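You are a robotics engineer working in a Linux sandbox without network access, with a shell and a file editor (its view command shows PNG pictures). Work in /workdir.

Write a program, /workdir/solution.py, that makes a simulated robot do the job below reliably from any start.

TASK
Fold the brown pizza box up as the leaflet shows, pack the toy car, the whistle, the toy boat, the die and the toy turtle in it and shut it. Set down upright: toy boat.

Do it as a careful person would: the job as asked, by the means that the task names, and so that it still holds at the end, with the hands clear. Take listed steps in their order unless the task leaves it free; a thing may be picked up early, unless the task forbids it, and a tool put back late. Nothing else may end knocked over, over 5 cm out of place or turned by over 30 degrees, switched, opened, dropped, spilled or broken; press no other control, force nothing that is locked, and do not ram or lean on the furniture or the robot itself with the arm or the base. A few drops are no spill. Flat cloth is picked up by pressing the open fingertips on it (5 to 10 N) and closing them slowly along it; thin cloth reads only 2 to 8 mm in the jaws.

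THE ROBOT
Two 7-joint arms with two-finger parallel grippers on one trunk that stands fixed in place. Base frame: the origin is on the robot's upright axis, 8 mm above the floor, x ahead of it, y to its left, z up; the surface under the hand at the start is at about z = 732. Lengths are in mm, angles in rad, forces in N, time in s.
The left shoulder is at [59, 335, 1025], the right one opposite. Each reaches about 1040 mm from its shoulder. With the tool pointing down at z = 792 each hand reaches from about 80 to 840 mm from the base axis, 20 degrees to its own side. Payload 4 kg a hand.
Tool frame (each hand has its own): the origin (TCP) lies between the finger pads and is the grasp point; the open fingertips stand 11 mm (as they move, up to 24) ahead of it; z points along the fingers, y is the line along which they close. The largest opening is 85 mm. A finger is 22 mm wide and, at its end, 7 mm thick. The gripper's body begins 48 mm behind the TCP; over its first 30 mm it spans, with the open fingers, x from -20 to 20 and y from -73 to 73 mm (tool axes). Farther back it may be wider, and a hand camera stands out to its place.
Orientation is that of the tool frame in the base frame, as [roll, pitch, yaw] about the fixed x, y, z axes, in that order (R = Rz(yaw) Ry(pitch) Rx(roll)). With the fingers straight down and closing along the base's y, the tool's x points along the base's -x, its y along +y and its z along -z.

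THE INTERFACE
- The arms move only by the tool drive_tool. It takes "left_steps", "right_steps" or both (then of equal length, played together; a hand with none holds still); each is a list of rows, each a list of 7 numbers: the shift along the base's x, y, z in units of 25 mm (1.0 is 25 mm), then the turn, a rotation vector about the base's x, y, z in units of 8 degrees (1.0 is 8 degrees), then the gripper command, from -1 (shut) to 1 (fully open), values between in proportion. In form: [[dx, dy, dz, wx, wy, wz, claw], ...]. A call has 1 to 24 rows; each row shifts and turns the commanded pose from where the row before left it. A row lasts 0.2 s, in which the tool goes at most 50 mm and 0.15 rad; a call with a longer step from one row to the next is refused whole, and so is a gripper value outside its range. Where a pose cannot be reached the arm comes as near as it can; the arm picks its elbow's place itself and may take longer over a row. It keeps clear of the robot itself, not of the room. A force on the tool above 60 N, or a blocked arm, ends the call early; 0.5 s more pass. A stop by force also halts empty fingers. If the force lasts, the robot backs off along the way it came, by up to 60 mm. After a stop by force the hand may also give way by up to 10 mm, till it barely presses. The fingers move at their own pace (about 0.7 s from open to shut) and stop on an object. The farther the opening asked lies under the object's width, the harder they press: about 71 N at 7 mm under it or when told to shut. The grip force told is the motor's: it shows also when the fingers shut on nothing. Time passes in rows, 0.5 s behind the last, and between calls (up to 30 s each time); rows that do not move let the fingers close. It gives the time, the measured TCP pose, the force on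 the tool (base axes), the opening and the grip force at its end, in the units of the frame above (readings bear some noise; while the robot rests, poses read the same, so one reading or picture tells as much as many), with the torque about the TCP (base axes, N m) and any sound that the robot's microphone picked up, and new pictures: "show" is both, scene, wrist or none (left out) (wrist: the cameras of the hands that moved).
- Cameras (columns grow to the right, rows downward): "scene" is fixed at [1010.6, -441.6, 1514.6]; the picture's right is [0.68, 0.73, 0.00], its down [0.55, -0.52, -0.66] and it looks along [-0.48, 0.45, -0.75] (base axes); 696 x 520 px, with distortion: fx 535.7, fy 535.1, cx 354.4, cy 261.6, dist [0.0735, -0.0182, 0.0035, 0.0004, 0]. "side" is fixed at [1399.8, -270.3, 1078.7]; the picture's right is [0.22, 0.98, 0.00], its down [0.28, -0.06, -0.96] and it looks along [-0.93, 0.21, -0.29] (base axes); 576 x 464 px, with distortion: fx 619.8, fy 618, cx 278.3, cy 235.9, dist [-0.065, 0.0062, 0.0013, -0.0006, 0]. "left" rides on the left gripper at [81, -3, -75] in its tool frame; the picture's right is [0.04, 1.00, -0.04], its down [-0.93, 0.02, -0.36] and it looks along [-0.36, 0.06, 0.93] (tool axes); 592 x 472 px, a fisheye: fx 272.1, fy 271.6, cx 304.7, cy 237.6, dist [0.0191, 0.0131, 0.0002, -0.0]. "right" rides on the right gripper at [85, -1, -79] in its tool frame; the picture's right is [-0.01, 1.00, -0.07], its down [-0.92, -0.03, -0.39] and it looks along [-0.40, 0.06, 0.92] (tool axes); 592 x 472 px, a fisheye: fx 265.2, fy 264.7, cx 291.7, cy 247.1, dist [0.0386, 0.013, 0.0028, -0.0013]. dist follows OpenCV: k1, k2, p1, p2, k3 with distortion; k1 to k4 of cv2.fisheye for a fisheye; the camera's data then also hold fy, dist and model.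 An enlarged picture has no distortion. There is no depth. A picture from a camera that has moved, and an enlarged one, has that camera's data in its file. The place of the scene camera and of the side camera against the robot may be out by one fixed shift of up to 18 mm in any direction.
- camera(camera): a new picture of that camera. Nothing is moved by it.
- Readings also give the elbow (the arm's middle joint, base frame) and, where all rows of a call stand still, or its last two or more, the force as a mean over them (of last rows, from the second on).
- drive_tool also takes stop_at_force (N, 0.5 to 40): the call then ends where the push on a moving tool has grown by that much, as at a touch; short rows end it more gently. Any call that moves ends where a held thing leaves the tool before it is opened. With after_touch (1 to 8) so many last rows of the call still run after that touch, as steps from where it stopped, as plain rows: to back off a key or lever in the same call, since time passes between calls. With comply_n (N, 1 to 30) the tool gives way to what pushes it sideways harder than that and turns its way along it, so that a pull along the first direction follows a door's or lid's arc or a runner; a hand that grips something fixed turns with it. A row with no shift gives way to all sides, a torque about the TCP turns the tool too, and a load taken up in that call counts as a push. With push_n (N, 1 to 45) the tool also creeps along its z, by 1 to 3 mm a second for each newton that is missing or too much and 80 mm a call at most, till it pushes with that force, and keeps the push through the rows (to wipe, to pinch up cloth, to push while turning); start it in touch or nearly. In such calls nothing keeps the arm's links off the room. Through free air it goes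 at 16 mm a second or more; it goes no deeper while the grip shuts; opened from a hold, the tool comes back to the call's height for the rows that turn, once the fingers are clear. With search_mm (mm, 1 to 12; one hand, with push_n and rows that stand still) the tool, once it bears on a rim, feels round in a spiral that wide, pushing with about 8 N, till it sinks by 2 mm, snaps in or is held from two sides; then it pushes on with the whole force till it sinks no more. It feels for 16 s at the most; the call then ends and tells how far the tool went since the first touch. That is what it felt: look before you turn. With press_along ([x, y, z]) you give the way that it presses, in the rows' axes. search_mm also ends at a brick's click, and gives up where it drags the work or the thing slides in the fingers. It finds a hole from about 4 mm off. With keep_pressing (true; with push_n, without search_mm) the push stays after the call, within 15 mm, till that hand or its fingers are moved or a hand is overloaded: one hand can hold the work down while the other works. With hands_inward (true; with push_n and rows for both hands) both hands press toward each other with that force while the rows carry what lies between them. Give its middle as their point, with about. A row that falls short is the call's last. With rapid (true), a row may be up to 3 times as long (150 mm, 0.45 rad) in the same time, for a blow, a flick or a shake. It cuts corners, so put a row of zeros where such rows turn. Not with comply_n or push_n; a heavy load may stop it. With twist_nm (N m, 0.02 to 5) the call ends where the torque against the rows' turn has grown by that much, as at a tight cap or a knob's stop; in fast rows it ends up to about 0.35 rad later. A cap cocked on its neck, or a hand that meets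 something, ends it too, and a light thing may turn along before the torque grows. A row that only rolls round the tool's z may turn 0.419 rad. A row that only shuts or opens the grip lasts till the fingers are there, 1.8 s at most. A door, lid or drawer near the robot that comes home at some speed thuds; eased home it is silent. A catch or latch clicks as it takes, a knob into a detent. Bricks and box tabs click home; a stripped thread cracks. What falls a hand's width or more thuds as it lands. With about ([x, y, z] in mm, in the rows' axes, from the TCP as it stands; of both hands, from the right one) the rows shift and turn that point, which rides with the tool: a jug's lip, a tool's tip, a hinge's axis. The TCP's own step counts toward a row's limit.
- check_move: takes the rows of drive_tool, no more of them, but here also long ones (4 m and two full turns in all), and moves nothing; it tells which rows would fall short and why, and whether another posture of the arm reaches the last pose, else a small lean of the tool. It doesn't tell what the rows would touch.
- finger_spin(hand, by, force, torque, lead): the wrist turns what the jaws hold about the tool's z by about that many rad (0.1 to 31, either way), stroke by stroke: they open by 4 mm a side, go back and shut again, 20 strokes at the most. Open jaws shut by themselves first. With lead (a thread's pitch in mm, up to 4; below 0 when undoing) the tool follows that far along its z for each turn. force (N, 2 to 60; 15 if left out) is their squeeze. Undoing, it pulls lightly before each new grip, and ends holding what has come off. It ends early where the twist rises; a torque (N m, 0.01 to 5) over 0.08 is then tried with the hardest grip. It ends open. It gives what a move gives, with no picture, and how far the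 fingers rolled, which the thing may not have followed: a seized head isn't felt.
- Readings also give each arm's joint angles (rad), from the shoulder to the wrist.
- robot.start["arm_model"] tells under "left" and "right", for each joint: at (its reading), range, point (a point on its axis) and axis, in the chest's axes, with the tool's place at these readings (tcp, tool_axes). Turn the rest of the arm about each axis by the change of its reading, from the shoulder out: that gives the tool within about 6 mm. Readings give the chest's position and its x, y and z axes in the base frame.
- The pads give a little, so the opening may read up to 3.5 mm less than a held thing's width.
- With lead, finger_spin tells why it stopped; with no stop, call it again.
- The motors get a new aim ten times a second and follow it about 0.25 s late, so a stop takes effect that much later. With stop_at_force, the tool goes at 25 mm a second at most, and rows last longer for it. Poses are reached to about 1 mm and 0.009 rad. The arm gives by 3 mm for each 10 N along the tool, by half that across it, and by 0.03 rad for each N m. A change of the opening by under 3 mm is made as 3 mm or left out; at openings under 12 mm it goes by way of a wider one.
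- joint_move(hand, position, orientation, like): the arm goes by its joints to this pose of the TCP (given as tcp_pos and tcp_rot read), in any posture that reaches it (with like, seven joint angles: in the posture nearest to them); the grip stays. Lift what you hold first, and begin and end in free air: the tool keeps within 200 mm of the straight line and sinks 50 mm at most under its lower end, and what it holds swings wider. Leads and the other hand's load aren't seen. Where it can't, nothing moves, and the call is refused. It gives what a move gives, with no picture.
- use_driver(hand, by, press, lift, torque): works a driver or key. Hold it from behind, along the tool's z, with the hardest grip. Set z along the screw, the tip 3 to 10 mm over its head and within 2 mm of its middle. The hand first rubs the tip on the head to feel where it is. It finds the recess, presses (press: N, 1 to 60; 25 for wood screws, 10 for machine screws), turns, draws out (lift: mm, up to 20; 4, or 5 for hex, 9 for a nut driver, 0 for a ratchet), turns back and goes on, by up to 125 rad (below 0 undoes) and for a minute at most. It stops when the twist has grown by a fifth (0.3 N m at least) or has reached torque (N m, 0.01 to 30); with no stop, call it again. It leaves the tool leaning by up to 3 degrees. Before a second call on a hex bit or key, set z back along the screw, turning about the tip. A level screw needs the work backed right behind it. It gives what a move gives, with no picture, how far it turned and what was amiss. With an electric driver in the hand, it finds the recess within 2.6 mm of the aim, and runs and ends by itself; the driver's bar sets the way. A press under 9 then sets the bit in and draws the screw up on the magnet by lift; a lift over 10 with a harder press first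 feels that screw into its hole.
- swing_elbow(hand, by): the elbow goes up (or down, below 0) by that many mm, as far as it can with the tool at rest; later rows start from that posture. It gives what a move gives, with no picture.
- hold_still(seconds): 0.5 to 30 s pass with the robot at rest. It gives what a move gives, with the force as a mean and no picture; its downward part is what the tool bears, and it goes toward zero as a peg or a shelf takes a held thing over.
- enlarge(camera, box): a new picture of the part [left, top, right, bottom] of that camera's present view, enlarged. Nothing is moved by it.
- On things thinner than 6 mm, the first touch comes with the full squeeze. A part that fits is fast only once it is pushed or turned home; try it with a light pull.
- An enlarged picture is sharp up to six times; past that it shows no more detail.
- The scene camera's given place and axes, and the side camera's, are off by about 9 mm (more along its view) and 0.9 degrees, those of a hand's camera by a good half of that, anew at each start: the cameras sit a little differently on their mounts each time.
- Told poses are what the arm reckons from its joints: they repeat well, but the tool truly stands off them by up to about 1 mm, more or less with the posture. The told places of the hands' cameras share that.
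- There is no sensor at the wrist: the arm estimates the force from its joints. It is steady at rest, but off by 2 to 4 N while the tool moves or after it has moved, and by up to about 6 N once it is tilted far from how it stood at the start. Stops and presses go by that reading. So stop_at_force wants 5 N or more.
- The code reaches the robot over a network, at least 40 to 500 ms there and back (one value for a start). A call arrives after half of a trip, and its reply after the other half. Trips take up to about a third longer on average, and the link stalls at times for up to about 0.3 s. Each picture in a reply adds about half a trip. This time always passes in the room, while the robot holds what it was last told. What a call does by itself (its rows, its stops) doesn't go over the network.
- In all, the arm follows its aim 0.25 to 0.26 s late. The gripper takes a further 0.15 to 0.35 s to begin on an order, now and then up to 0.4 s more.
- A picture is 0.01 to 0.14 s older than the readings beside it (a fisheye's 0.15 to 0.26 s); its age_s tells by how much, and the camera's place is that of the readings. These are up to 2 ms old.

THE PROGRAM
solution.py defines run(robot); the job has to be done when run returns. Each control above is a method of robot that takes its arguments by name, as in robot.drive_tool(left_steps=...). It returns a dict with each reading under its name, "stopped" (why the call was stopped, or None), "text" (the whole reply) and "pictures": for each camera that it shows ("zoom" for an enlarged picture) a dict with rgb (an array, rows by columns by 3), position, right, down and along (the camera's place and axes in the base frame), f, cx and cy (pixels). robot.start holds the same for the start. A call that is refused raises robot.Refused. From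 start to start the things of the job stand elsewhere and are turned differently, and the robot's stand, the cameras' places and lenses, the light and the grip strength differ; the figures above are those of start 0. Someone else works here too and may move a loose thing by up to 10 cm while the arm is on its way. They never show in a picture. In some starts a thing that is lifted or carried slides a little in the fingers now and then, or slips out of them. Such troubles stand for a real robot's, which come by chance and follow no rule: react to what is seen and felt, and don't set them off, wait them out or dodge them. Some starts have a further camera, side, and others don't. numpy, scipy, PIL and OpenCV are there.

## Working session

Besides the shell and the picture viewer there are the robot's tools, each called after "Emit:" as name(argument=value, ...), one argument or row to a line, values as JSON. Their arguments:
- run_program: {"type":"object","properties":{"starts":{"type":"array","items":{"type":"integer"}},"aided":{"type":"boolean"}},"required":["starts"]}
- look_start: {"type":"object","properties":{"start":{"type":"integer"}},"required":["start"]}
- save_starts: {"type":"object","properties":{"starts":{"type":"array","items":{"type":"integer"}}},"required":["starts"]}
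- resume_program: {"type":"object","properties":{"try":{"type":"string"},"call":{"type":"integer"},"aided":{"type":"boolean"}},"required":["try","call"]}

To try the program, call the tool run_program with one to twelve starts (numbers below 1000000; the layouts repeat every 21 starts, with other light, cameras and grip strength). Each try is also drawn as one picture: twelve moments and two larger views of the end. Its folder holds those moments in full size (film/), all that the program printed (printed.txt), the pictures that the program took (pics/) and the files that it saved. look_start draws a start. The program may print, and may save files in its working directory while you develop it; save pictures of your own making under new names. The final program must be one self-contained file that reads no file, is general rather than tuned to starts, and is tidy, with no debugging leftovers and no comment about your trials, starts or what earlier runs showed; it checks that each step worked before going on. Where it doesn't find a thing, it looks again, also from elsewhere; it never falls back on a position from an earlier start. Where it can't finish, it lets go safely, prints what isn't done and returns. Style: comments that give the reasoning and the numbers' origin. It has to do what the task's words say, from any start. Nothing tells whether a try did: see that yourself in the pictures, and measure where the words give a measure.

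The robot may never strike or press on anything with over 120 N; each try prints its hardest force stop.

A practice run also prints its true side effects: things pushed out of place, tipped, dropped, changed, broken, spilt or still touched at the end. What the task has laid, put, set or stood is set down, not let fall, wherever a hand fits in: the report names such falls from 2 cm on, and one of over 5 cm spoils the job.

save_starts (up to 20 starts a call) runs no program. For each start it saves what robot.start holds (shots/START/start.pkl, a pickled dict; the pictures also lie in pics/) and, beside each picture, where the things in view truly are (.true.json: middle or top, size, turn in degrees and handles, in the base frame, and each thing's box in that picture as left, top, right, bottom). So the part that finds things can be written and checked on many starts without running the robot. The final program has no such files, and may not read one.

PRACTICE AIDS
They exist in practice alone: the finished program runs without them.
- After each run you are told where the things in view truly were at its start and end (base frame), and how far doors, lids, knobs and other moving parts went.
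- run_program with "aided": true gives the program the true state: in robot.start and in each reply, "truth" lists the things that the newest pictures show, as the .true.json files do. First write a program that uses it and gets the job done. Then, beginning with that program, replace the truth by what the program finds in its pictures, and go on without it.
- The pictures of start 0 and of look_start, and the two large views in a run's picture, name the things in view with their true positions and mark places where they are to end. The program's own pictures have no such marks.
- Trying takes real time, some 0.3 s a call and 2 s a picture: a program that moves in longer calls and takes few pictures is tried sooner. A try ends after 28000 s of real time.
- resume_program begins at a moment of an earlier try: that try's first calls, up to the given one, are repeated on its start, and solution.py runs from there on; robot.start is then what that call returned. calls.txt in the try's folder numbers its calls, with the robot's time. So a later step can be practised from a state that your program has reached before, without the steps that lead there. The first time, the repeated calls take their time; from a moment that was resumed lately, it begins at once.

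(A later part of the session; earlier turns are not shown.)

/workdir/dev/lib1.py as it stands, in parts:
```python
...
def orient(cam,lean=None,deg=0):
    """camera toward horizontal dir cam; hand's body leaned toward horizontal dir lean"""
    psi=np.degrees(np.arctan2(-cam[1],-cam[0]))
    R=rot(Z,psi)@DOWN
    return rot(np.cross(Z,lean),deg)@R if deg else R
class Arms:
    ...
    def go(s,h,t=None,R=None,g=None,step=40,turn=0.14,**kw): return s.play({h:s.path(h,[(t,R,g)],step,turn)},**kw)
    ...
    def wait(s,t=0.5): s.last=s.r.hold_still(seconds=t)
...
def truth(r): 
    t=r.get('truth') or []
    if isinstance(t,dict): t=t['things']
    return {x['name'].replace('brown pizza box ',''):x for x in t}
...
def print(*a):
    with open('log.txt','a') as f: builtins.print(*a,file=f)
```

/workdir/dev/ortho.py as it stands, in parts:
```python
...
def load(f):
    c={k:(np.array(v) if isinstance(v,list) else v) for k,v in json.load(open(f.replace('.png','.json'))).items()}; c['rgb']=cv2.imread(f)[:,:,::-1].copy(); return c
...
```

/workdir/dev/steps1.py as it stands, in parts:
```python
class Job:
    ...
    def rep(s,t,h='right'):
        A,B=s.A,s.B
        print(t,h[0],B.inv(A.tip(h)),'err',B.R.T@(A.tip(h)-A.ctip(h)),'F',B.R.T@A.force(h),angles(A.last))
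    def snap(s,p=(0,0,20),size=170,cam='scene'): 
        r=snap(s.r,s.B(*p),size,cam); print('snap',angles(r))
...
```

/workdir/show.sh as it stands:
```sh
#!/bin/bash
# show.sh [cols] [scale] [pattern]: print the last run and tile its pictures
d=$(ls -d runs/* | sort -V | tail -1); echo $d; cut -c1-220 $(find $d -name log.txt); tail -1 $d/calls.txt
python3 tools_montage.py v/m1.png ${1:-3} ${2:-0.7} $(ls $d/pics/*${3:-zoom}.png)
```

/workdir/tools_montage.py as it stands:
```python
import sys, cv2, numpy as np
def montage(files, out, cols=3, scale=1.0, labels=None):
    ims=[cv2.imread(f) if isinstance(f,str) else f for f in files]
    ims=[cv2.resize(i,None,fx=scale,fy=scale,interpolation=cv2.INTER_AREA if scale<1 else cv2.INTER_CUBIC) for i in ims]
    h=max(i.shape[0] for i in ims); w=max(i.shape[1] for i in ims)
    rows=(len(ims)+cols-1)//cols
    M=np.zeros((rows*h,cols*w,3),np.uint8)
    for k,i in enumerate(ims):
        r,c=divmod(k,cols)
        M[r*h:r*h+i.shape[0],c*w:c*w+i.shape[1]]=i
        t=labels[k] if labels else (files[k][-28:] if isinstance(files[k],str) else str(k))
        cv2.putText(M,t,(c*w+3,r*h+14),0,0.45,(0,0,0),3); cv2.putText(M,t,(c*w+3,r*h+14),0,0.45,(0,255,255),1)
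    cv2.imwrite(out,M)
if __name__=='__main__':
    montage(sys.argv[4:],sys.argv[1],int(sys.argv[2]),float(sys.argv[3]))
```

```bash
cd /workdir; for d in $(ls -d runs/* | sort -V | tail -2); do echo $d; grep -v -E "^(ear90|eartop|liftA|toB|liftB2)" $d/log.txt | cut -c1-190; tail -1 $d/calls.txt; done
```

```text
runs/015_start4
edge r [136.2  -2.9   0.1] err [12.6 -1.4  2.1] F [21.4 -0.9  8.8] box[497.0, -71.0, 739.0] -97.0 t0 
liftB r [130.6   1.5  12.6] err [ 9.  -0.  -0.4] F [14.8  2.3  1.1] box[498.0, -71.0, 739.0] -97.0 t0 rs=29
over r [71.8 -1.  22.5] err [ 1.7 -1.   4.1] F [8.1 0.6 6.3] box[498.0, -71.0, 739.0] -97.0 t0 rs=136 rfe=-2 rbe=-2
back r [123.8  -2.   25.5] err [-1.2 -2.   0.5] F [ 1.1  1.3 -1.7] box[498.0, -71.0, 739.0] -97.0 t0 rs=83 rfe=-1 rbe=-1
edge l [-135.5    2.2   -0. ] err [-11.9   0.7   2. ] F [-16.   -6.    3.8] box[498.0, -71.0, 739.0] -97.0 t0 rs=83 rfe=-1 rbe=-1
liftB l [-131.5   -1.7   12.2] err [-9.9 -0.2 -0.8] F [-12.8  -1.6  -3. ] box[499.0, -72.0, 739.0] -97.0 t0 ls=27 rs=83 rfe=-1 rbe=-1
over l [-72.1   0.9  22.8] err [-2.   0.9  4.4] F [-6.  -3.1  7.1] box[499.0, -72.0, 739.0] -97.0 t0 ls=135 rs=83 lbe=-2 lfe=-2 rfe=-1 rbe=-1
back l [-124.3   -0.    25.4] err [ 0.7 -0.   0.4] F [-0.6 -2.2 -2.7] box[499.0, -72.0, 739.0] -97.0 t0 ls=82 rs=83 lbe=-1 lfe=-1 rfe=-1 rbe=-1
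earback l [-66.  112.   60.1] err [ 0.6 -0.1  0.1] F [-1.2 -1.8 -0.5] box[499.0, -72.0, 739.0] -97.0 t0 rs=83 lbe=72 rfe=-1 rbe=-1 ls=79
earback l [ -65.8 -112.    60.5] err [0.8 0.1 0.5] F [-0.2 -2.1 -1.2] box[499.0, -72.0, 739.0] -97.0 t0 rs=83 lfe=73 rfe=-1 rbe=-1 ls=80
earback r [ 65.7 110.8  59.6] err [-0.9 -1.3 -0.4] F [-0.2  1.2  0.1] box[499.0, -72.0, 739.0] -97.0 t0 ls=80 rbe=77 lbe=72 lfe=73 rs=79
earback r [  64.6 -113.8   60. ] err [-2.  -1.7 -0. ] F [ 1.  -0.2 -0.3] box[499.0, -72.0, 739.0] -97.0 t0 ls=80 rfe=72 lbe=72 lfe=73 rs=80
grip l [-81.4  19.1  12.7] err [ 0.1 -0.9  0.7] F [-1.  -4.5 -1.3] box[500.0, -72.0, 739.0] -97.0 t0 ls=90 lbe=72 lfe=73 rbe=76 rfe=72 rs=80
2.8
pitched l [-81.6  21.2  43.1] err [-0.2 -0.7  1. ] F [-1.1 -1.1 -1.9] box[501.0, -72.0, 766.0] -97.0 t7 ls=86 lbe=72 rfe=72 lfe=73 bw=1 rs=80
under r [  65.3 -144.     6.7] err [-1.7 -2.  -0.3] F [ 0.4 -0.2 -0.9] box[501.0, -71.0, 766.0] -97.0 t7 ls=86 lbe=72 rfe=72 lfe=73 bw=2 rs=80
down r [  65.9 -143.9    5.3] err [-1.1 -1.9 -1.7] F [ 3.3 -1.5 -5.6] box[499.0, -73.0, 751.0] -97.0 t6 ls=91 rfe=72 lbe=72 iw=1 wt=5 fw=6 lfe=73 bw=4 rs=80
up r [ 65.  -94.8  30.1] err [-2.  -6.   0.9] F [ 4.2 -3.8  1.6] box[505.0, -72.0, 745.0] -95.0 t4 ls=91 rfe=85 lbe=72 wt=-5 fw=75 iw=-4 lfe=89 rs=76 bw=4
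rest r [ 107.4 -151.5   90. ] err [-2.6 -1.5 -0. ] F [-0.2 -0.2  0. ] box[501.0, -72.0, 744.0] -96.0 t4 ls=90 lbe=72 lfe=86 rfe=72 bw=4 fw=42 rbe=76
upright r [ 38.3 -92.5  71.7] err [-1.7 -2.  -0.7] F [-0.3 -1.  -1. ] box[501.0, -73.0, 745.0] -96.0 t4 ls=91 iw=4 wt=5 rfe=88 lbe=72 fw=86 lfe=89 bw=3 rs=75
60 r [ 39.1 -69.1  60.7] err [-0.9 -5.8  1.5] F [ 2.  -7.1  4.9] box[505.0, -73.0, 742.0] -95.0 t2 ls=90 iw=11 wt=34 rfe=99 fw=92 lbe=72 lfe=113 rs=75 bw=2
100 r [ 38.1 -53.2  46.5] err [-1.9 -3.2  5. ] F [ 2.5 -4.6 11.8] box[507.0, -73.0, 739.0] -94.0 t0 ls=90 iw=15 wt=71 rfe=106 fw=92 lbe=72 rs=85 lfe=110
opened r [ 37.2 -72.5  47.6] err [-2.8 -0.9  1.6] F [-0.6  1.8  3.7] box[501.0, -73.0, 739.0] -96.0 t0 ls=90 iw=8 wt=77 rfe=96 fw=90 lbe=72 rs=87 lfe=90
snap box[501.0, -73.0, 739.0] -96.0 t0 ls=90 iw=8 wt=77 rfe=96 fw=90 lbe=72 rs=87 lfe=90
straddle r [ 37.3 -74.   41.1] err [-2.7 -2.1  1.9] F [-1.  -0.3  3.9] box[500.0, -73.0, 739.0] -96.0 t0 ls=90 wt=80 rfe=97 iw=8 fw=91 lbe=72 rs=88 lfe=90
110 r [ 37.6 -68.1  36.9] err [-2.4 -1.   2.3] F [ 0.2 -0.5  4.5] box[500.0, -73.0, 739.0] -96.0 t0 ls=90 wt=90 rfe=94 iw=9 fw=91 lbe=72 rs=89 lfe=90
125 r [ 37.6 -68.9  32.9] err [-2.4 -0.5  3.4] F [-0.2  0.1  8.7] box[500.0, -73.0, 739.0] -96.0 t0 ls=90 rfe=92 wt=98 iw=14 fw=91 lbe=72 rs=90 lfe=90
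140 r [ 37.6 -71.4  29.5] err [-2.4 -0.9  5. ] F [ 2.1  0.1 11. ] box[500.0, -73.0, 739.0] -96.0 t0 ls=90 rfe=90 wt=99 iw=30 fw=91 lbe=72 rs=90 lfe=90
155 r [ 37.8 -74.2  23.3] err [-2.2 -1.1  2.8] F [-0.3  0.9  7.9] box[500.0, -73.0, 739.0] -96.0 t0 ls=90 rfe=90 wt=98 iw=52 fw=90 lbe=72 rs=90 lfe=90
170 r [ 37.7 -75.8  21.4] err [-2.3  0.4  3.1] F [-0.2  2.7  8.7] box[500.0, -73.0, 739.0] -96.0 t0 ls=90 rfe=90 wt=97 iw=59 fw=89 lbe=72 rs=90 lfe=90
snap box[500.0, -73.0, 739.0] -96.0 t0 ls=90 rfe=90 wt=97 iw=59 fw=89 lbe=72 rs=90 lfe=90
pinch r [ 37.8 -76.1  21.1] err [-2.2  2.   7.1] F [ 0.9  2.3 16.8] box[500.0, -73.0, 739.0] -96.0 t0 ls=90 rfe=90 wt=96 iw=61 fw=88 lbe=72 rs=90 lfe=90
17.6 31.9
open r [ 37.9 -80.   13.6] err [-2.1 -1.9 -0.4] F [-0.9  3.3  2.2] box[498.0, -73.0, 739.0] -97.0 t0 rfe=89 ls=90 wt=96 fw=88 iw=58 lbe=72 rs=90 lfe=90
snap box[499.0, -72.0, 739.0] -97.0 t0 ls=90 iw=34 lbe=72 rfe=81 wt=56 fw=51 lfe=87 rs=83
79 214.7 s enlarge
runs/015_start7
   ! left hand out of reach, approached as far as the arm can: row 11 (row 11: joint 6, 7 at its end (1 is at the shoulder); short by 19.0 mm and 0.14 rad)
   ! left hand out of reach, approached as far as the arm can: row 4 (row 4: joint 6, 7 at its end (1 is at the shoulder); short by 38.0 mm and 0.052 rad)
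   ! the left forearm leant on something, up to 54 N | hardest press of base, trunk or arm so far: 54 N
   ! the left forearm leant on something, up to 69 N | hardest press of base, trunk or arm so far: 69 N | stopped in row 2 (left hand): the arm was blocked (forearm on something outside); th
   ! hardest press of base, trunk or arm so far: 69 N
   ! hardest press of base, trunk or arm so far: 69 N
   ! hardest press of base, trunk or arm so far: 69 N
edge r [-127.1   -0.1    0.2] err [-3.5 -1.6  2.2] F [-5.3 -1.1  6.2] box[535.0, -107.0, 735.0] 90.0 t0 
   ! hardest press of base, trunk or arm so far: 69 N
   ! hardest press of base, trunk or arm so far: 69 N
   ! hardest press of base, trunk or arm so far: 69 N
liftB r [-121.9   -1.5   12.4] err [-0.3 -0.  -0.6] F [-0.4 -2.3 -1.3] box[535.0, -104.0, 735.0] 90.0 t0 
   ! hardest press of base, trunk or arm so far: 69 N
   ! hardest press of base, trunk or arm so far: 69 N
over r [-70.1  -0.9  17.6] err [ 0.  -0.9 -0.8] F [ 0.6 -1.4 -1. ] box[535.0, -104.0, 735.0] 90.0 t0 
   ! hardest press of base, trunk or arm so far: 69 N
back r [-124.9   -0.4   24.3] err [ 0.1 -0.4 -0.7] F [ 0.8 -0.6 -0.4] box[535.0, -104.0, 735.0] 90.0 t0 
   ! left hand out of reach, approached as far as the arm can: row 3 (row 3: joint 7 at its end (1 is at the shoulder); short by 20.0 mm and 0.07 rad) | hardest press of base, trunk or arm s
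   ! hardest press of base, trunk or arm so far: 69 N
   ! hardest press of base, trunk or arm so far: 69 N
   ! left hand out of reach, approached as far as the arm can: row 1 (row 1: joint 7 at its end (1 is at the shoulder); short by 31.0 mm and 0.122 rad) | hardest press of base, trunk or arm 
   ! hardest press of base, trunk or arm so far: 69 N
   ! hardest press of base, trunk or arm so far: 69 N
edge l [ 81.4 -22.2  30.7] err [-42.2 -20.7  32.7] F [-0.   0.8 -0.9] box[535.0, -104.0, 735.0] 90.0 t0 
   ! hardest press of base, trunk or arm so far: 69 N
   ! hardest press of base, trunk or arm so far: 69 N
   ! hardest press of base, trunk or arm so far: 69 N
liftB l [ 79.3 -20.4  45.9] err [-42.3 -21.9  32.9] F [-1.3 -0.6 -1.5] box[535.0, -104.0, 735.0] 90.0 t0 
   ! hardest press of base, trunk or arm so far: 69 N
   ! the left upper arm leant on something, up to 7 N | hardest press of base, trunk or arm so far: 69 N
over l [ 28.8 -22.   51.1] err [-41.3 -22.   32.7] F [-1.7  0.2 -0.4] box[535.0, -104.0, 735.0] 90.0 t0 
   ! hardest press of base, trunk or arm so far: 69 N
back l [ 82.9 -20.6  57.1] err [-42.1 -20.6  32.1] F [-0.5 -0.4 -0.4] box[535.0, -103.0, 735.0] 90.0 t0 
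   ! hardest press of base, trunk or arm so far: 69 N
   ! hardest press of base, trunk or arm so far: 69 N
   ! hardest press of base, trunk or arm so far: 69 N
   ! hardest press of base, trunk or arm so far: 69 N
   ! the left upper arm leant on something, up to 5 N | hardest press of base, trunk or arm so far: 69 N
   ! the left upper arm leant on something, up to 5 N | hardest press of base, trunk or arm so far: 69 N
   ! hardest press of base, trunk or arm so far: 69 N
earback l [24.3 90.7 92.7] err [-42.3 -21.4  32.7] F [-1.2 -0.9 -2.4] box[533.0, -104.0, 735.0] 90.0 t0 
   ! left hand out of reach, approached as far as the arm can: row 5 (row 5: joint 7 at its end (1 is at the shoulder); short by 33.0 mm and 0.0 rad) | hardest press of base, trunk or arm so
   ! left hand out of reach, approached as far as the arm can: row 1 (row 1: joint 7 at its end (1 is at the shoulder); short by 7.0 mm and 0.0 rad) | hardest press of base, trunk or arm so 
   ! left hand out of reach, approached as far as the arm can: row 4 (row 4: joint 7 at its end (1 is at the shoulder); short by 11.0 mm and 0.017 rad) | hardest press of base, trunk or arm 
   ! left hand out of reach, approached as far as the arm can: row 4 (row 4: joint 7 at its end (1 is at the shoulder); short by 9.0 mm and 0.0 rad) | hardest press of base, trunk or arm so 
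earback l [ 48.3 -78.5  12.7] err [0. 0. 0.] F [-0.8 -0.1  0.2] box[534.0, -104.0, 735.0] 90.0 t0 
   ! hardest press of base, trunk or arm so far: 69 N
   ! left hand out of reach, approached as far as the arm can: row 2 (row 2: joint 7 at its end (1 is at the shoulder); short by 27.0 mm and 0.0 rad) | hardest press of base, trunk or arm so
   ! hardest press of base, trunk or arm so far: 69 N
   ! hardest press of base, trunk or arm so far: 69 N
   ! hardest press of base, trunk or arm so far: 69 N
   ! hardest press of base, trunk or arm so far: 69 N
   ! hardest press of base, trunk or arm so far: 69 N
earback r [-66.9 111.6  60. ] err [-0.3 -0.5 -0. ] F [-0.1 -2.1 -1.9] box[525.0, -105.0, 735.0] 90.0 t0 
   ! hardest press of base, trunk or arm so far: 69 N
   ! hardest press of base, trunk or arm so far: 69 N
   ! hardest press of base, trunk or arm so far: 69 N
   ! hardest press of base, trunk or arm so far: 69 N
earback r [ -67.2 -112.5   60.2] err [-0.6 -0.4  0.2] F [-0.1 -1.7 -3.2] box[525.0, -105.0, 735.0] 90.0 t0 
   ! hardest press of base, trunk or arm so far: 69 N
   ! hardest press of base, trunk or arm so far: 69 N
   ! left hand out of reach, approached as far as the arm can: row 3 (row 3: joint 7 at its end (1 is at the shoulder); short by 2.0 mm and 0.122 rad) | hardest press of base, trunk or arm s
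   ! hardest press of base, trunk or arm so far: 69 N
   ! hardest press of base, trunk or arm so far: 69 N
grip l [82.4 19.7 11.7] err [ 0.9 -0.3 -0.3] F [-1.3  0.2 -0.5] box[524.0, -105.0, 735.0] 90.0 t0 
0.0
   ! hardest press of base, trunk or arm so far: 69 N
   ! hardest press of base, trunk or arm so far: 69 N
pitched l [82.1 21.6 42.6] err [ 0.6 -0.2  0.5] F [ 0.6 -1.6 -1.5] box[524.0, -105.0, 735.0] 90.0 t0 
   ! hardest press of base, trunk or arm so far: 69 N
under r [ -67.7 -142.5    7. ] err [-0.7 -0.5 -0. ] F [0.5 0.8 0.4] box[524.0, -105.0, 735.0] 90.0 t0 
   ! hardest press of base, trunk or arm so far: 69 N
down r [ -68.2 -142.6    7. ] err [-1.2 -0.6  0. ] F [0.2 0.4 0.4] box[524.0, -105.0, 735.0] 90.0 t0 
   ! hardest press of base, trunk or arm so far: 69 N
up r [-68.1 -89.3  29.4] err [-1.1 -0.6  0.2] F [ 1.3 -2.3  0.1] box[524.0, -105.0, 735.0] 90.0 t0 
   ! hardest press of base, trunk or arm so far: 69 N
rest r [-110.6 -150.8   89.2] err [-0.6 -0.8 -0.8] F [0.6 0.  0.6] box[524.0, -105.0, 735.0] 90.0 t0 
   ! hardest press of base, trunk or arm so far: 69 N
   ! hardest press of base, trunk or arm so far: 69 N
upright r [-40.  -90.4  72.6] err [0.  0.1 0.2] F [ 0.8 -1.1 -3.5] box[524.0, -105.0, 735.0] 90.0 t0 
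   ! hardest press of base, trunk or arm so far: 69 N
60 r [-40.4 -63.1  58.6] err [-0.4  0.2 -0.6] F [-0.2 -2.   0.5] box[524.0, -105.0, 735.0] 90.0 t0 
   ! hardest press of base, trunk or arm so far: 69 N
100 r [-41.2 -50.2  40.6] err [-1.2 -0.1 -0.9] F [-0.1 -1.8 -0.1] box[524.0, -105.0, 735.0] 90.0 t0 
   ! hardest press of base, trunk or arm so far: 69 N
opened r [-41.2 -71.1  44.5] err [-1.2  0.4 -1.5] F [ 0.6 -1.6 -1. ] box[524.0, -105.0, 735.0] 90.0 t0 
snap box[524.0, -105.0, 735.0] 90.0 t0 
   ! hardest press of base, trunk or arm so far: 69 N
straddle r [-41.  -71.5  39. ] err [-1.   0.4 -0.2] F [ 0.3 -1.2 -0.2] box[524.0, -105.0, 735.0] 90.0 t0 
   ! hardest press of base, trunk or arm so far: 69 N
110 r [-40.7 -66.6  33.8] err [-0.7  0.4 -0.8] F [-1.5 -1.2 -0.5] box[524.0, -105.0, 735.0] 90.0 t0 
   ! hardest press of base, trunk or arm so far: 69 N
125 r [-40.5 -68.4  28.5] err [-0.5 -0.  -1. ] F [ 0.4 -0.8  0.2] box[524.0, -105.0, 735.0] 90.0 t0 
   ! hardest press of base, trunk or arm so far: 69 N
140 r [-41.3 -70.1  23.3] err [-1.3  0.4 -1.1] F [ 0.8 -0.6  0.4] box[524.0, -105.0, 735.0] 90.0 t0 
   ! hardest press of base, trunk or arm so far: 69 N
155 r [-41.3 -72.8  19.9] err [-1.3  0.3 -0.7] F [-0.4 -1.1  0. ] box[524.0, -105.0, 735.0] 90.0 t0 
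   ! hardest press of base, trunk or arm so far: 69 N
170 r [-40.9 -75.9  17.3] err [-0.9  0.3 -0.9] F [ 0.4 -0.7 -0.2] box[524.0, -105.0, 735.0] 90.0 t0 
snap box[524.0, -105.0, 735.0] 90.0 t0 
   ! hardest press of base, trunk or arm so far: 69 N
pinch r [-41.  -77.8  13.1] err [-1.   0.3 -0.9] F [ 1.5 -1.8 -0.3] box[524.0, -105.0, 735.0] 90.0 t0 
5.1 0.1
   ! hardest press of base, trunk or arm so far: 69 N
open r [-40.7 -77.9  13.2] err [-0.7  0.2 -0.8] F [ 0.7 -1.9 -0.5] box[524.0, -105.0, 735.0] 90.0 t0 
   ! hardest press of base, trunk or arm so far: 69 N
snap box[524.0, -105.0, 735.0] 90.0 t0 
82 238.1 s enlarge
```

```bash
cd /workdir && python3 tools_montage.py v/m1.png 3 1 runs/015_start4/pics/*zoom.png; python3 - <<E
import pickle,numpy as np
np.set_printoptions(precision=3,suppress=True,linewidth=200)
d=pickle.load(open('shots/7/start.pkl','rb'))
print(d['arm_model'])
for i in range(40):
    d=pickle.load(open(f'shots/{i}/start.pkl','rb'))
    if i<21: print(i,d['left_tcp_pos'],d['left_joint angles'],d['right_tcp_pos'],d['right_joint angles'])
E
```

```text
{'left': {'at': [-0.2323, 0.41783, -0.70878, 1.41319, 0.2707, 1.40831, 2.66355], 'range': [[-3.05433, 3.05433], [-2.19911, 2.19911], [-3.05433, 3.05433], [0.03491, 2.53073], [-3.05433, 3.05433], [-2.04204, 2.04204], [-3.05433, 3.05433]], 'point': [[60.0, 330.0, -128.4], [58.8, 335.2, 0.0], [140.4, 361.1, 192.3], [220.9, 375.2, 386.2], [401.1, 275.2, 354.4], [493.9, 227.0, 337.4], [493.9, 226.8, 169.9]], 'axis': [[0.0, 0.0, -1.0], [-0.2303, 0.9731, 0.0], [0.3949, 0.0934, 0.914], [0.404, 0.8758, -0.2641], [0.8769, -0.453, -0.1607], [0.459, 0.8885, -0.0001], [0.0009, -0.0006, -1.0]], 'slides': [False, False, False, False, False, False, False], 'tcp': [494.1, 226.7, 27.9], 'tool_axes': [[-1.0, -0.0012, -0.0009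], [-0.0012, 1.0, -0.0006], [0.0009, -0.0006, -1.0]]}, 'right': {'at': [-0.26791, 0.55379, -0.85678, 1.5338, 0.43214, 1.25332, 2.49058], 'range': [[-3.05433, 3.05433], [-2.19911, 2.19911], [-3.05433, 3.05433], [0.03491, 2.53073], [-3.05433, 3.05433], [-2.04204, 2.04204], [-3.05433, 3.05433]], 'point': [[60.0, -330.0, -128.4], [58.6, -335.2, 0.0], [163.6, -370.6, 178.9], [267.5, -394.8, 360.4], [422.1, -269.7, 297.7], [502.0, -208.6, 264.6], [501.9, -208.5, 97.2]], 'axis': [[0.0, 0.0, 1.0], [0.2648, 0.9643, 0.0], [-0.5072, 0.1393, -0.8505], [-0.4464, 0.8017, 0.3975], [-0.7555, -0.5757, 0.3127], [-0.6062, 0.7953, -0.0004], [0.0002, 0.0006, 1.0]], 'slides': [False, False, False, False, False, False, False], 'tcp': [501.8, -208.6, -44.9], 'tool_axes': [[-1.0, -0.0003, 0.0002], [-0.0003, 1.0, -0.0006], [-0.0002, -0.0006, -1.0]]}}
0 [489.3, 237.3, 1067.8] [-0.106, 0.347, -0.461, 1.403, 0.154, 1.426, 2.789] [513.5, -177.5, 1016.7] [-0.141, 0.543, -0.778, 1.384, 0.379, 1.367, 2.499]
1 [502.1, 206.3, 1043.7] [-0.283, 0.52, -0.925, 1.384, 0.41, 1.438, 2.512] [437.2, -140.8, 1051.9] [-0.014, 0.349, -0.674, 1.496, 0.22, 1.374, 2.47]
2 [505.2, 324.8, 1040.5] [-0.73, 0.782, -1.515, 1.438, 0.782, 1.625, 2.433] [446.1, -112.3, 1066.0] [0.171, 0.365, -0.504, 1.393, 0.176, 1.428, 2.47]
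3 [504.6, 201.1, 989.8] [-0.237, 0.548, -0.84, 1.499, 0.419, 1.281, 2.494] [518.7, -162.0, 992.7] [-0.087, 0.576, -0.74, 1.401, 0.389, 1.312, 2.471]
4 [558.4, 312.2, 1013.0] [0.469, 0.541, 0.744, 1.354, -0.361, 1.384, -2.873] [434.2, -151.0, 1065.2] [-0.049, 0.326, -0.686, 1.484, 0.206, 1.407, 2.496]
5 [448.5, 101.6, 1049.5] [0.272, 0.374, -0.379, 1.414, 0.138, 1.381, 2.489] [546.4, -349.2, 970.1] [0.614, 0.696, 1.175, 1.499, -0.648, 1.377, -2.541]
6 [467.6, 335.6, 1032.0] [-0.796, 0.51, -1.213, 1.581, 0.483, 1.391, 2.677] [449.9, -92.6, 1035.9] [0.211, 0.417, -0.506, 1.419, 0.202, 1.36, 2.417]
7 [494.0, 227.0, 1052.7] [-0.232, 0.417, -0.709, 1.414, 0.271, 1.408, 2.663] [501.9, -208.5, 979.9] [-0.269, 0.553, -0.857, 1.534, 0.433, 1.253, 2.491]
8 [504.7, 200.9, 983.8] [-0.173, 0.517, -0.712, 1.513, 0.349, 1.243, 2.553] [501.0, -211.5, 1015.2] [-0.374, 0.6, -1.089, 1.463, 0.534, 1.398, 2.407]
9 [441.3, 129.8, 1078.4] [0.122, 0.33, -0.515, 1.4, 0.162, 1.452, 2.508] [489.8, -236.7, 1015.3] [-0.489, 0.602, -1.185, 1.518, 0.562, 1.398, 2.41]
10 [433.7, 152.1, 1075.0] [0.0, 0.302, -0.611, 1.464, 0.176, 1.428, 2.527] [504.5, -285.2, 1054.8] [-0.623, 0.689, -1.391, 1.396, 0.677, 1.592, 2.44]
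11 [517.0, 167.3, 976.9] [-0.122, 0.597, -0.78, 1.445, 0.426, 1.276, 2.445] [502.1, -375.4, 1035.7] [0.646, 0.529, 1.222, 1.508, -0.497, 1.452, -2.552]
12 [436.9, 143.6, 1079.8] [0.023, 0.319, -0.613, 1.426, 0.183, 1.452, 2.508] [563.4, -343.3, 974.6] [0.548, 0.675, 1.044, 1.424, -0.585, 1.374, -2.628]
13 [505.7, 198.3, 1041.9] [-0.267, 0.539, -0.937, 1.37, 0.429, 1.443, 2.487] [516.0, -169.8, 1021.6] [-0.124, 0.553, -0.787, 1.354, 0.386, 1.389, 2.484]
14 [513.9, 177.7, 1042.3] [-0.112, 0.511, -0.733, 1.325, 0.337, 1.428, 2.538] [537.7, -226.7, 973.5] [-0.307, 0.651, -0.915, 1.438, 0.524, 1.304, 2.498]
15 [506.4, 197.1, 1003.6] [-0.267, 0.571, -0.927, 1.457, 0.459, 1.342, 2.456] [505.5, -199.2, 979.6] [-0.239, 0.567, -0.852, 1.511, 0.44, 1.262, 2.471]
16 [541.2, 392.3, 1029.1] [0.435, 0.553, 0.976, 1.374, -0.456, 1.449, -2.618] [452.2, -83.6, 1067.1] [0.365, 0.386, -0.297, 1.326, 0.11, 1.443, 2.489]
17 [441.1, 127.3, 1044.2] [0.021, 0.38, -0.681, 1.484, 0.244, 1.365, 2.431] [556.8, -288.0, 966.3] [-0.497, 0.775, -1.124, 1.41, 0.696, 1.386, 2.506]
18 [466.7, 278.4, 1036.5] [-0.681, 0.567, -1.318, 1.562, 0.553, 1.442, 2.47] [519.3, -158.6, 1030.2] [-0.079, 0.553, -0.754, 1.311, 0.37, 1.415, 2.487]
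19 [505.0, 201.4, 1025.8] [-0.182, 0.487, -0.737, 1.419, 0.328, 1.36, 2.574] [457.1, -293.8, 1056.8] [-0.77, 0.593, -1.45, 1.545, 0.588, 1.525, 2.454]
20 [492.9, 228.8, 1039.0] [-0.241, 0.422, -0.709, 1.454, 0.276, 1.365, 2.662] [496.6, -219.5, 989.5] [-0.286, 0.517, -0.833, 1.541, 0.393, 1.258, 2.539]
```

View /workdir/v/m1.png

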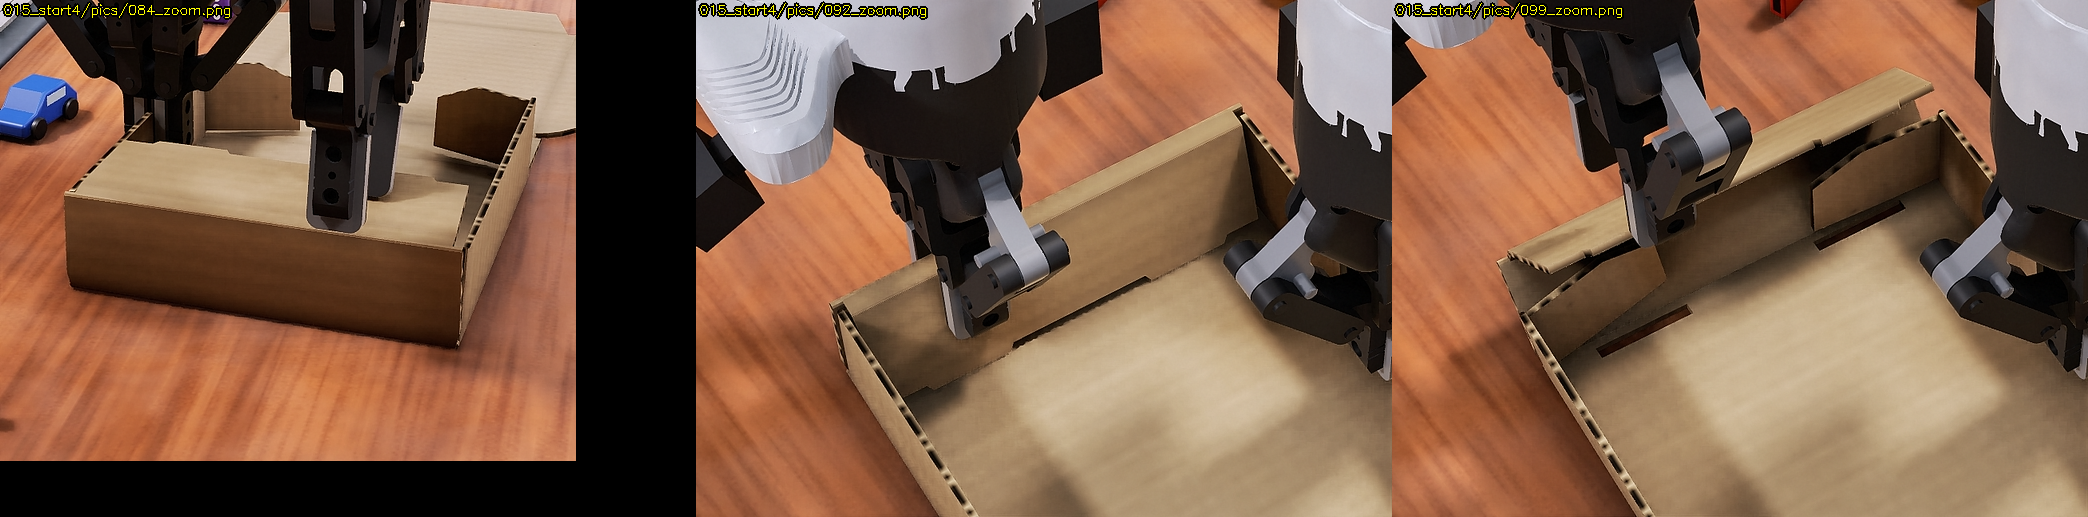

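View /workdir/runs/015_start7/film.png

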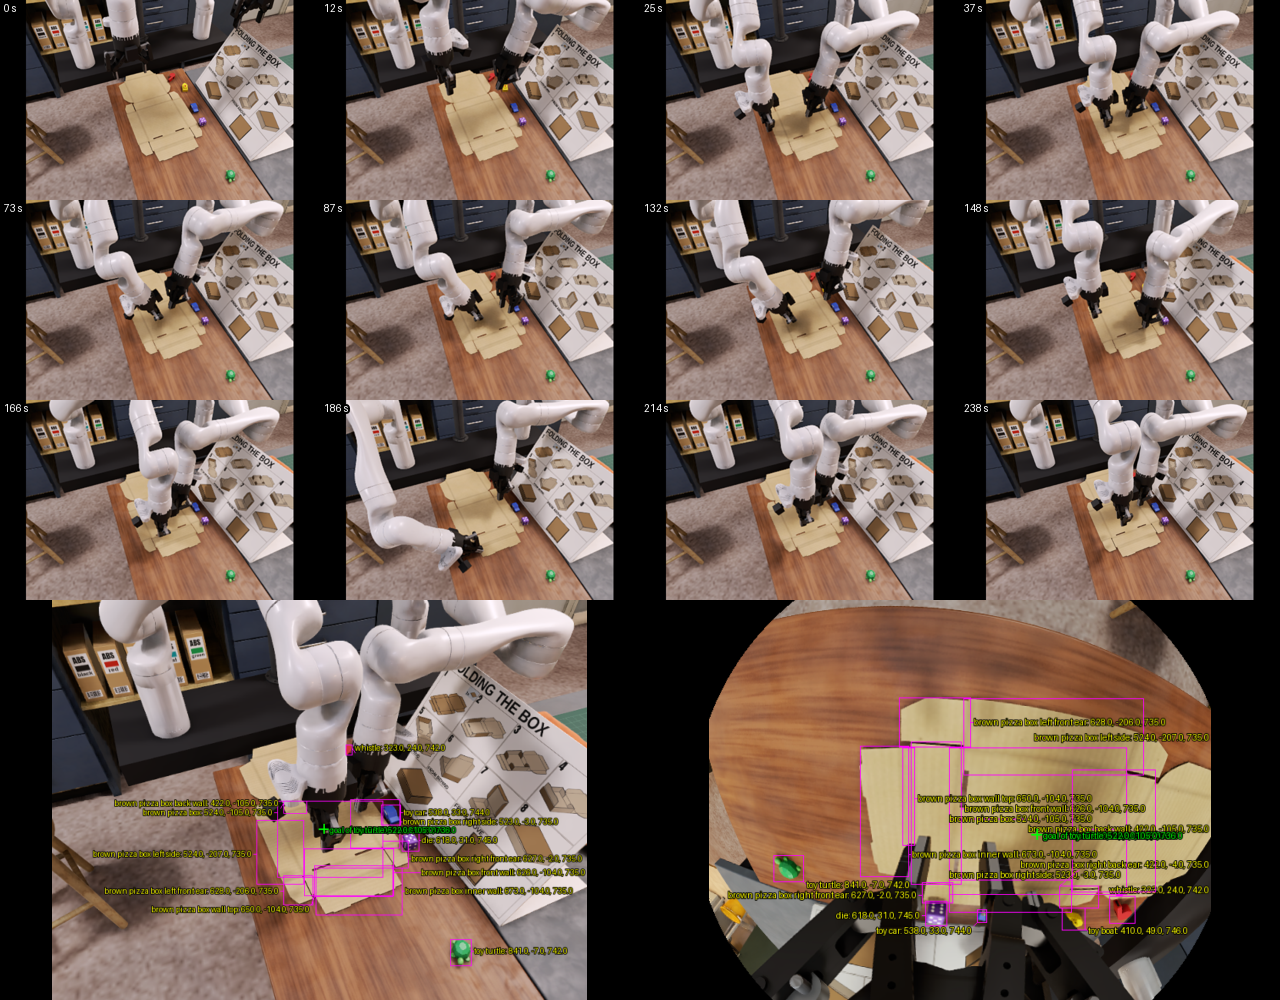

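```bash
cd /workdir
sed -n 60,80p runs/015_start4/calls.txt | tr '\n' ';'
cat dev/lib1.py dev/steps1.py - > solution.py <<'E'
def run(robot):
    J=Job(robot); A=J.A; B=J.B; B.o[2]=737; s=J; h='right'; x=40
    A.g['left']=0
    s.rep('start'); print(A.last['right_opening'])
    for z,g in ((21,18),(21,15),(21,12),(21,9),(21,6),(21,0)):
        A.go(h,B(x,-82.5+max(g,9)/2,z),g=g); A.wait(0.5); s.rep((z,g)); print(A.last['right_opening'],A.last['right_gripper_force'])
    A.wait(2); s.rep('w'); print(A.last['right_opening'],A.last['right_gripper_force'])
    s.snap((0,-60,30),120)
    for z in (24,27,22):
        A.go(h,B(x,-78,z)); s.rep(z); print(A.last['right_opening'],A.last['right_gripper_force'])
    A.go(h,g=30); A.wait(0.5); s.rep('open'); A.go(h,B(x,-78,80),step=15); s.snap((0,-60,30),120)
    r=robot.check_move(right_steps=[[2,0,2,0,0,3,0]]); print({k:v for k,v in r.items() if k not in('truth','text')}, r['text'][:600])
E
```

```text
60 183.8 s drive_tool;61 187.7 s drive_tool;62 190.1 s drive_tool;63 192.4 s drive_tool;64 194.4 s drive_tool;65 197.8 s drive_tool;66 197.9 s enlarge;67 199.2 s drive_tool;68 201.1 s drive_tool;69 202.8 s drive_tool;70 203.9 s drive_tool;71 205.6 s drive_tool;72 207.3 s drive_tool;73 207.3 s enlarge;74 208.6 s drive_tool;75 210.2 s hold_still;76 212.1 s drive_tool;77 213.1 s hold_still;78 214.7 s drive_tool;79 214.7 s enlarge;
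```

Emit:
resume_program(
  try="015_start4",
  call=71,
  aided=true,
)

```text
start 4: the program ran to its end; ended at 228 s after 23 calls; force stops 0; side effects: toy box left side is still touched; picture: runs/016_start4/film.png
truly, at the start (base frame, mm): brown pizza box middle [497.0, -71.0, 739.0], turned -97.0 degrees; toy car middle [589.0, 90.0, 748.0], turned 165.0 degrees; brown pizza box inside top [499.0, -72.0, 740.0], turned -97.0 degrees; whistle middle [313.0, 39.0, 746.0], turned -73.0 degrees; toy boat middle [353.0, 104.0, 752.0], turned -30.0 degrees; die middle [763.0, 38.0, 749.0], turned 178.0 degrees; toy turtle middle [698.0, 61.0, 747.0], turned -39.0 degrees; box leaflet middle [565.0, 253.0, 870.0], turned -1.0 degrees; folded orange t-shirt middle [442.0, 486.0, 768.0], turned 90.0 degrees; brown pizza box right front ear middle [382.0, -160.0, 739.0], turned to -0.0 degrees (shut 90.0, open 0.0); brown pizza box right side middle [485.0, -173.0, 739.0], turned to 0.0 degrees (shut 90.0, open 0.0); folded orange t-shirt middle [432.0, 482.0, 747.0], turned 88.0 degrees; brown pizza box front wall middle [396.0, -59.0, 739.0], turned to -0.0 degrees (shut 90.0, open 0.0); orange t-shirt middle [699.0, 497.0, 759.0], its own corners (two of the hem, then the upper outer ends) [[749.0, 520.0, 740.0], [695.0, 491.0, 739.0], [667.0, 560.0, 738.0], [741.0, 382.0, 739.0]], the middle of its top edge [653.0, 463.0, 739.0], 22% lying open; brown pizza box wall top middle [372.0, -57.0, 739.0], turned to 0.0 degrees (shut 90.0, open 0.0); brown pizza box inner wall middle [349.0, -54.0, 739.0], turned to 0.0 degrees (shut 90.0, open 0.0)
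truly, at the end (base frame, mm): brown pizza box middle [499.0, -72.0, 739.0], turned -97.0 degrees; toy car middle [589.0, 90.0, 748.0], turned 165.0 degrees; brown pizza box inside top [501.0, -72.0, 741.0], turned -97.0 degrees; whistle middle [313.0, 39.0, 746.0], turned -73.0 degrees; toy boat middle [353.0, 104.0, 752.0], turned -30.0 degrees; die middle [763.0, 38.0, 749.0], turned 178.0 degrees; toy turtle middle [698.0, 61.0, 747.0], turned -39.0 degrees; brown pizza box left side middle [509.0, 9.0, 760.0], turned to 89.7 degrees (shut 90.0, open 0.0); brown pizza box inner wall middle [412.0, -62.0, 788.0], turned to 40.9 degrees (shut 90.0, open 0.0); brown pizza box left back ear middle [591.0, -23.0, 760.0], turned to 72.0 degrees (shut 90.0, open 0.0); brown pizza box right front ear middle [411.0, -121.0, 762.0], turned to 81.2 degrees (shut 90.0, open 0.0); brown pizza box wall top middle [394.0, -60.0, 774.0], turned to 56.4 degrees (shut 90.0, open 0.0); brown pizza box front wall middle [405.0, -61.0, 755.0], turned to 51.3 degrees (shut 90.0, open 0.0); brown pizza box left front ear middle [427.0, -7.0, 760.0], turned to 86.8 degrees (shut 90.0, open 0.0); brown pizza box right side middle [489.0, -156.0, 759.0], turned to 82.7 degrees (shut 90.0, open 0.0); brown pizza box back wall middle [601.0, -84.0, 739.0], turned to -0.0 degrees (shut 90.0, open 0.0)
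truly, parts that move: brown pizza box right front ear turns from 90 (shut) to 0 (open) degrees: -0 at the start, -9.1 to 143.3 on the way, 81.2 at the end; brown pizza box right side turns from 90 (shut) to 0 (open) degrees: 0 at the start, 0 to 138.6 on the way, 82.7 at the end; brown pizza box front wall turns from 90 (shut) to 0 (open) degrees: -0 at the start, -0 to 91.8 on the way, 51.3 at the end; brown pizza box wall top turns from 90 (shut) to 0 (open) degrees: 0 at the start, -5.2 to 98.7 on the way, 56.4 at the end; brown pizza box inner wall turns from 90 (shut) to 0 (open) degrees: 0 at the start, -3.7 to 70.4 on the way, 40.9 at the end; brown pizza box right back ear turns from 90 (shut) to 0 (open) degrees: 0 at the start, -9 to 145.9 on the way, 76.4 at the end; brown pizza box back wall turns from 90 (shut) to 0 (open) degrees: -0 at the start, -0.2 to 4.4 on the way, -0 at the end; brown pizza box left front ear turns from 90 (shut) to 0 (open) degrees: -0 at the start, -5.9 to 144.9 on the way, 86.8 at the end
```

```bash
cd /workdir; ./show.sh 2 1
```

```text
runs/016_start4
start r [ 36.8 -73.3  23.4] err [0. 0. 0.] F [-0.3  0.9  7.9] box[500.0, -73.0, 739.0] -96.0 t0 ls=90 rfe=90 wt=98 iw=52 fw=90 lbe=72 rs=90 lfe=90
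19.6
(21, 18) r [ 38.  -73.5  21.2] err [-2.  -0.   0.2] F [-3.4  1.8  6.7] box[500.0, -73.0, 739.0] -96.0 t0 ls=90 rfe=90 wt=98 iw=54 fw=90 lbe=72 rs=90 lfe=90
19.6 3.5
(21, 15) r [ 38.2 -74.8  20.6] err [-1.8  0.2 -0.4] F [-2.4  1.9  5.8] box[500.0, -73.0, 739.0] -96.0 t0 ls=90 rfe=90 wt=97 iw=60 fw=89 lbe=72 rs=90 lfe=90
18.0 9.8
(21, 12) r [ 38.3 -75.3  21. ] err [-1.7  1.2 -0. ] F [-2.7  2.7  6. ] box[500.0, -73.0, 739.0] -96.0 t0 ls=90 rfe=90 wt=96 iw=61 fw=88 lbe=72 rs=90 lfe=90
17.6 17.1
(21, 9) r [ 38.3 -75.5  21. ] err [-1.7  2.5  0. ] F [-1.8  3.5  6.1] box[500.0, -73.0, 739.0] -96.0 t0 ls=90 rfe=90 wt=94 iw=66 fw=88 lbe=72 rs=90 lfe=90
17.2 31.9
(21, 6) r [ 38.3 -75.5  21. ] err [-1.7  2.5  0. ] F [-1.7  3.3  6.1] box[500.0, -73.0, 739.0] -96.0 t0 ls=90 rfe=90 wt=93 iw=66 fw=88 lbe=72 rs=90 lfe=90
17.2 31.1
(21, 0) r [ 38.3 -75.6  21. ] err [-1.7  2.4  0. ] F [-1.7  3.3  6.2] box[500.0, -73.0, 739.0] -96.0 t0 ls=90 rfe=90 wt=93 iw=66 fw=88 lbe=72 rs=90 lfe=90
17.2 31.9
w r [ 38.3 -75.6  21. ] err [-1.7  2.4  0. ] F [-1.7  3.2  6.2] box[500.0, -73.0, 739.0] -96.0 t0 ls=90 rfe=90 wt=93 iw=66 fw=88 lbe=72 rs=90 lfe=90
17.2 31.6
snap box[500.0, -73.0, 739.0] -96.0 t0 ls=90 rfe=90 wt=93 iw=66 fw=88 lbe=72 rs=90 lfe=90
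24 r [ 38.2 -76.1  21.4] err [-1.8  1.9 -2.6] F [-3.2  3.7  2.2] box[499.0, -73.0, 739.0] -96.0 t0 ls=90 rfe=90 wt=93 iw=67 fw=88 lbe=72 rs=90 lfe=90
17.2 32.0
27 r [ 39.6 -76.8  23.3] err [-0.4  1.2 -3.7] F [-2.9  3.   1. ] box[499.0, -74.0, 740.0] -96.0 t1 ls=90 rfe=90 wt=91 iw=70 fw=88 lbe=72 rs=90 lfe=90
16.8 31.6
22 r [ 38.7 -76.6  21.2] err [-1.3  1.4 -0.8] F [-1.6  1.3  5.5] box[499.0, -74.0, 739.0] -96.0 t0 ls=90 rfe=90 wt=90 iw=70 fw=88 lbe=72 rs=90 lfe=90
16.8 31.7
open r [ 39.7 -78.3  19.6] err [-0.3 -0.3 -2.4] F [0.2 3.4 3.8] box[499.0, -73.0, 739.0] -97.0 t0 ls=90 rfe=89 wt=87 iw=64 fw=88 lbe=72 rs=89 lfe=89
snap box[499.0, -72.0, 739.0] -97.0 t0 ls=90 iw=41 lbe=72 rfe=81 wt=56 fw=51 lfe=87 rs=83
{'stopped': None, 'every row is in reach': '', 'pictures': {}} every row is in reach
94 227.8 s check_move
```

```bash
cd /workdir && cat dev/lib1.py dev/steps1.py - > solution.py <<'E'
def run(robot):
    J=Job(robot); A=J.A; B=J.B; B.o[2]=737; s=J; h='right'; x=40
    A.g['left']=0
    def rep(t):
        T=truth(A.last); s.rep(t); print('    ',A.last['right_opening'],A.last['right_gripper_force'],[T.get(n,{}).get('now') for n in ('front wall','wall top','inner wall')])
    print(A.last['left_gripper_force'])
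    for z,g in ((16,24),(10,27),(10,23),(10,20),(10,17),(10,13),(10,0)):
        A.go(h,B(x,-82.5+max(g,9)/2,z),g=g); A.wait(0.5); rep((z,g))
    s.snap((0,-60,30),120)
    for a in (-5,-10,-15,0):
        A.go(h,B(x,-77,11),orient(B.X,B.Y,a),turn=0.04); rep(a)
    A.go(h,g=30); A.wait(0.5); s.rep('open'); A.go(h,B(x,-78,80),step=15); s.snap((0,-60,30),120)
E
```

```text
(no output)
```

Emit:
resume_program(
  try="015_start4",
  call=71,
  aided=true,
)

```text
start 4: the program ran to its end; ended at 232 s after 24 calls; force stops 0; side effects: toy box left side is still touched; picture: runs/017_start4/film.png
truly, at the start (base frame, mm): brown pizza box middle [497.0, -71.0, 739.0], turned -97.0 degrees; toy car middle [589.0, 90.0, 748.0], turned 165.0 degrees; brown pizza box inside top [499.0, -72.0, 740.0], turned -97.0 degrees; whistle middle [313.0, 39.0, 746.0], turned -73.0 degrees; toy boat middle [353.0, 104.0, 752.0], turned -30.0 degrees; die middle [763.0, 38.0, 749.0], turned 178.0 degrees; toy turtle middle [698.0, 61.0, 747.0], turned -39.0 degrees; box leaflet middle [565.0, 253.0, 870.0], turned -1.0 degrees; folded orange t-shirt middle [442.0, 486.0, 768.0], turned 90.0 degrees; brown pizza box right front ear middle [382.0, -160.0, 739.0], turned to -0.0 degrees (shut 90.0, open 0.0); brown pizza box right side middle [485.0, -173.0, 739.0], turned to 0.0 degrees (shut 90.0, open 0.0); folded orange t-shirt middle [432.0, 482.0, 747.0], turned 88.0 degrees; brown pizza box front wall middle [396.0, -59.0, 739.0], turned to -0.0 degrees (shut 90.0, open 0.0); orange t-shirt middle [699.0, 497.0, 759.0], its own corners (two of the hem, then the upper outer ends) [[749.0, 520.0, 740.0], [695.0, 491.0, 739.0], [667.0, 560.0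, 738.0], [741.0, 382.0, 739.0]], the middle of its top edge [653.0, 463.0, 739.0], 22% lying open; brown pizza box wall top middle [372.0, -57.0, 739.0], turned to 0.0 degrees (shut 90.0, open 0.0); brown pizza box inner wall middle [349.0, -54.0, 739.0], turned to 0.0 degrees (shut 90.0, open 0.0)
truly, at the end (base frame, mm): brown pizza box middle [499.0, -73.0, 740.0], turned -97.0 degrees; toy car middle [589.0, 90.0, 748.0], turned 165.0 degrees; brown pizza box inside top [501.0, -73.0, 741.0], turned -97.0 degrees; whistle middle [313.0, 39.0, 746.0], turned -73.0 degrees; toy boat middle [353.0, 104.0, 752.0], turned -30.0 degrees; die middle [763.0, 38.0, 749.0], turned 178.0 degrees; toy turtle middle [698.0, 61.0, 747.0], turned -39.0 degrees; brown pizza box left side middle [508.0, 8.0, 761.0], turned to 89.9 degrees (shut 90.0, open 0.0); brown pizza box wall top middle [421.0, -63.0, 781.0], turned to 76.7 degrees (shut 90.0, open 0.0); brown pizza box left back ear middle [591.0, -24.0, 762.0], turned to 71.9 degrees (shut 90.0, open 0.0); brown pizza box right front ear middle [414.0, -119.0, 760.0], turned to 89.5 degrees (shut 90.0, open 0.0); brown pizza box inner wall middle [425.0, -64.0, 761.0], turned to 102.0 degrees (shut 90.0, open 0.0); brown pizza box front wall middle [418.0, -63.0, 759.0], turned to 89.5 degrees (shut 90.0, open 0.0); brown pizza box left front ear middle [428.0, -8.0, 759.0], turned to 89.5 degrees (shut 90.0, open 0.0); brown pizza box right side middle [489.0, -154.0, 761.0], turned to 88.2 degrees (shut 90.0, open 0.0); brown pizza box back wall middle [601.0, -85.0, 741.0], turned to -1.1 degrees (shut 90.0, open 0.0)
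truly, parts that move: brown pizza box right front ear turns from 90 (shut) to 0 (open) degrees: -0 at the start, -0 to 89.8 on the way, 89.5 at the end; brown pizza box right side turns from 90 (shut) to 0 (open) degrees: 0 at the start, 0 to 90.4 on the way, 88.2 at the end; brown pizza box front wall turns from 90 (shut) to 0 (open) degrees: -0 at the start, -0 to 90.4 on the way, 89.5 at the end; brown pizza box wall top turns from 90 (shut) to 0 (open) degrees: 0 at the start, 0 to 97.7 on the way, 76.7 at the end; brown pizza box inner wall turns from 90 (shut) to 0 (open) degrees: 0 at the start, 0 to 108 on the way, 102 at the end; brown pizza box left side turns from 90 (shut) to 0 (open) degrees: 90 at the start, 89.8 to 90.1 on the way, 89.9 at the end; brown pizza box left back ear turns from 90 (shut) to 0 (open) degrees: 72 at the start, 71.9 to 72 on the way, 71.9 at the end; brown pizza box back wall turns from 90 (shut) to 0 (open) degrees: -0.2 at the start, -1.2 to -0 on the way, -1.1 at the end
```

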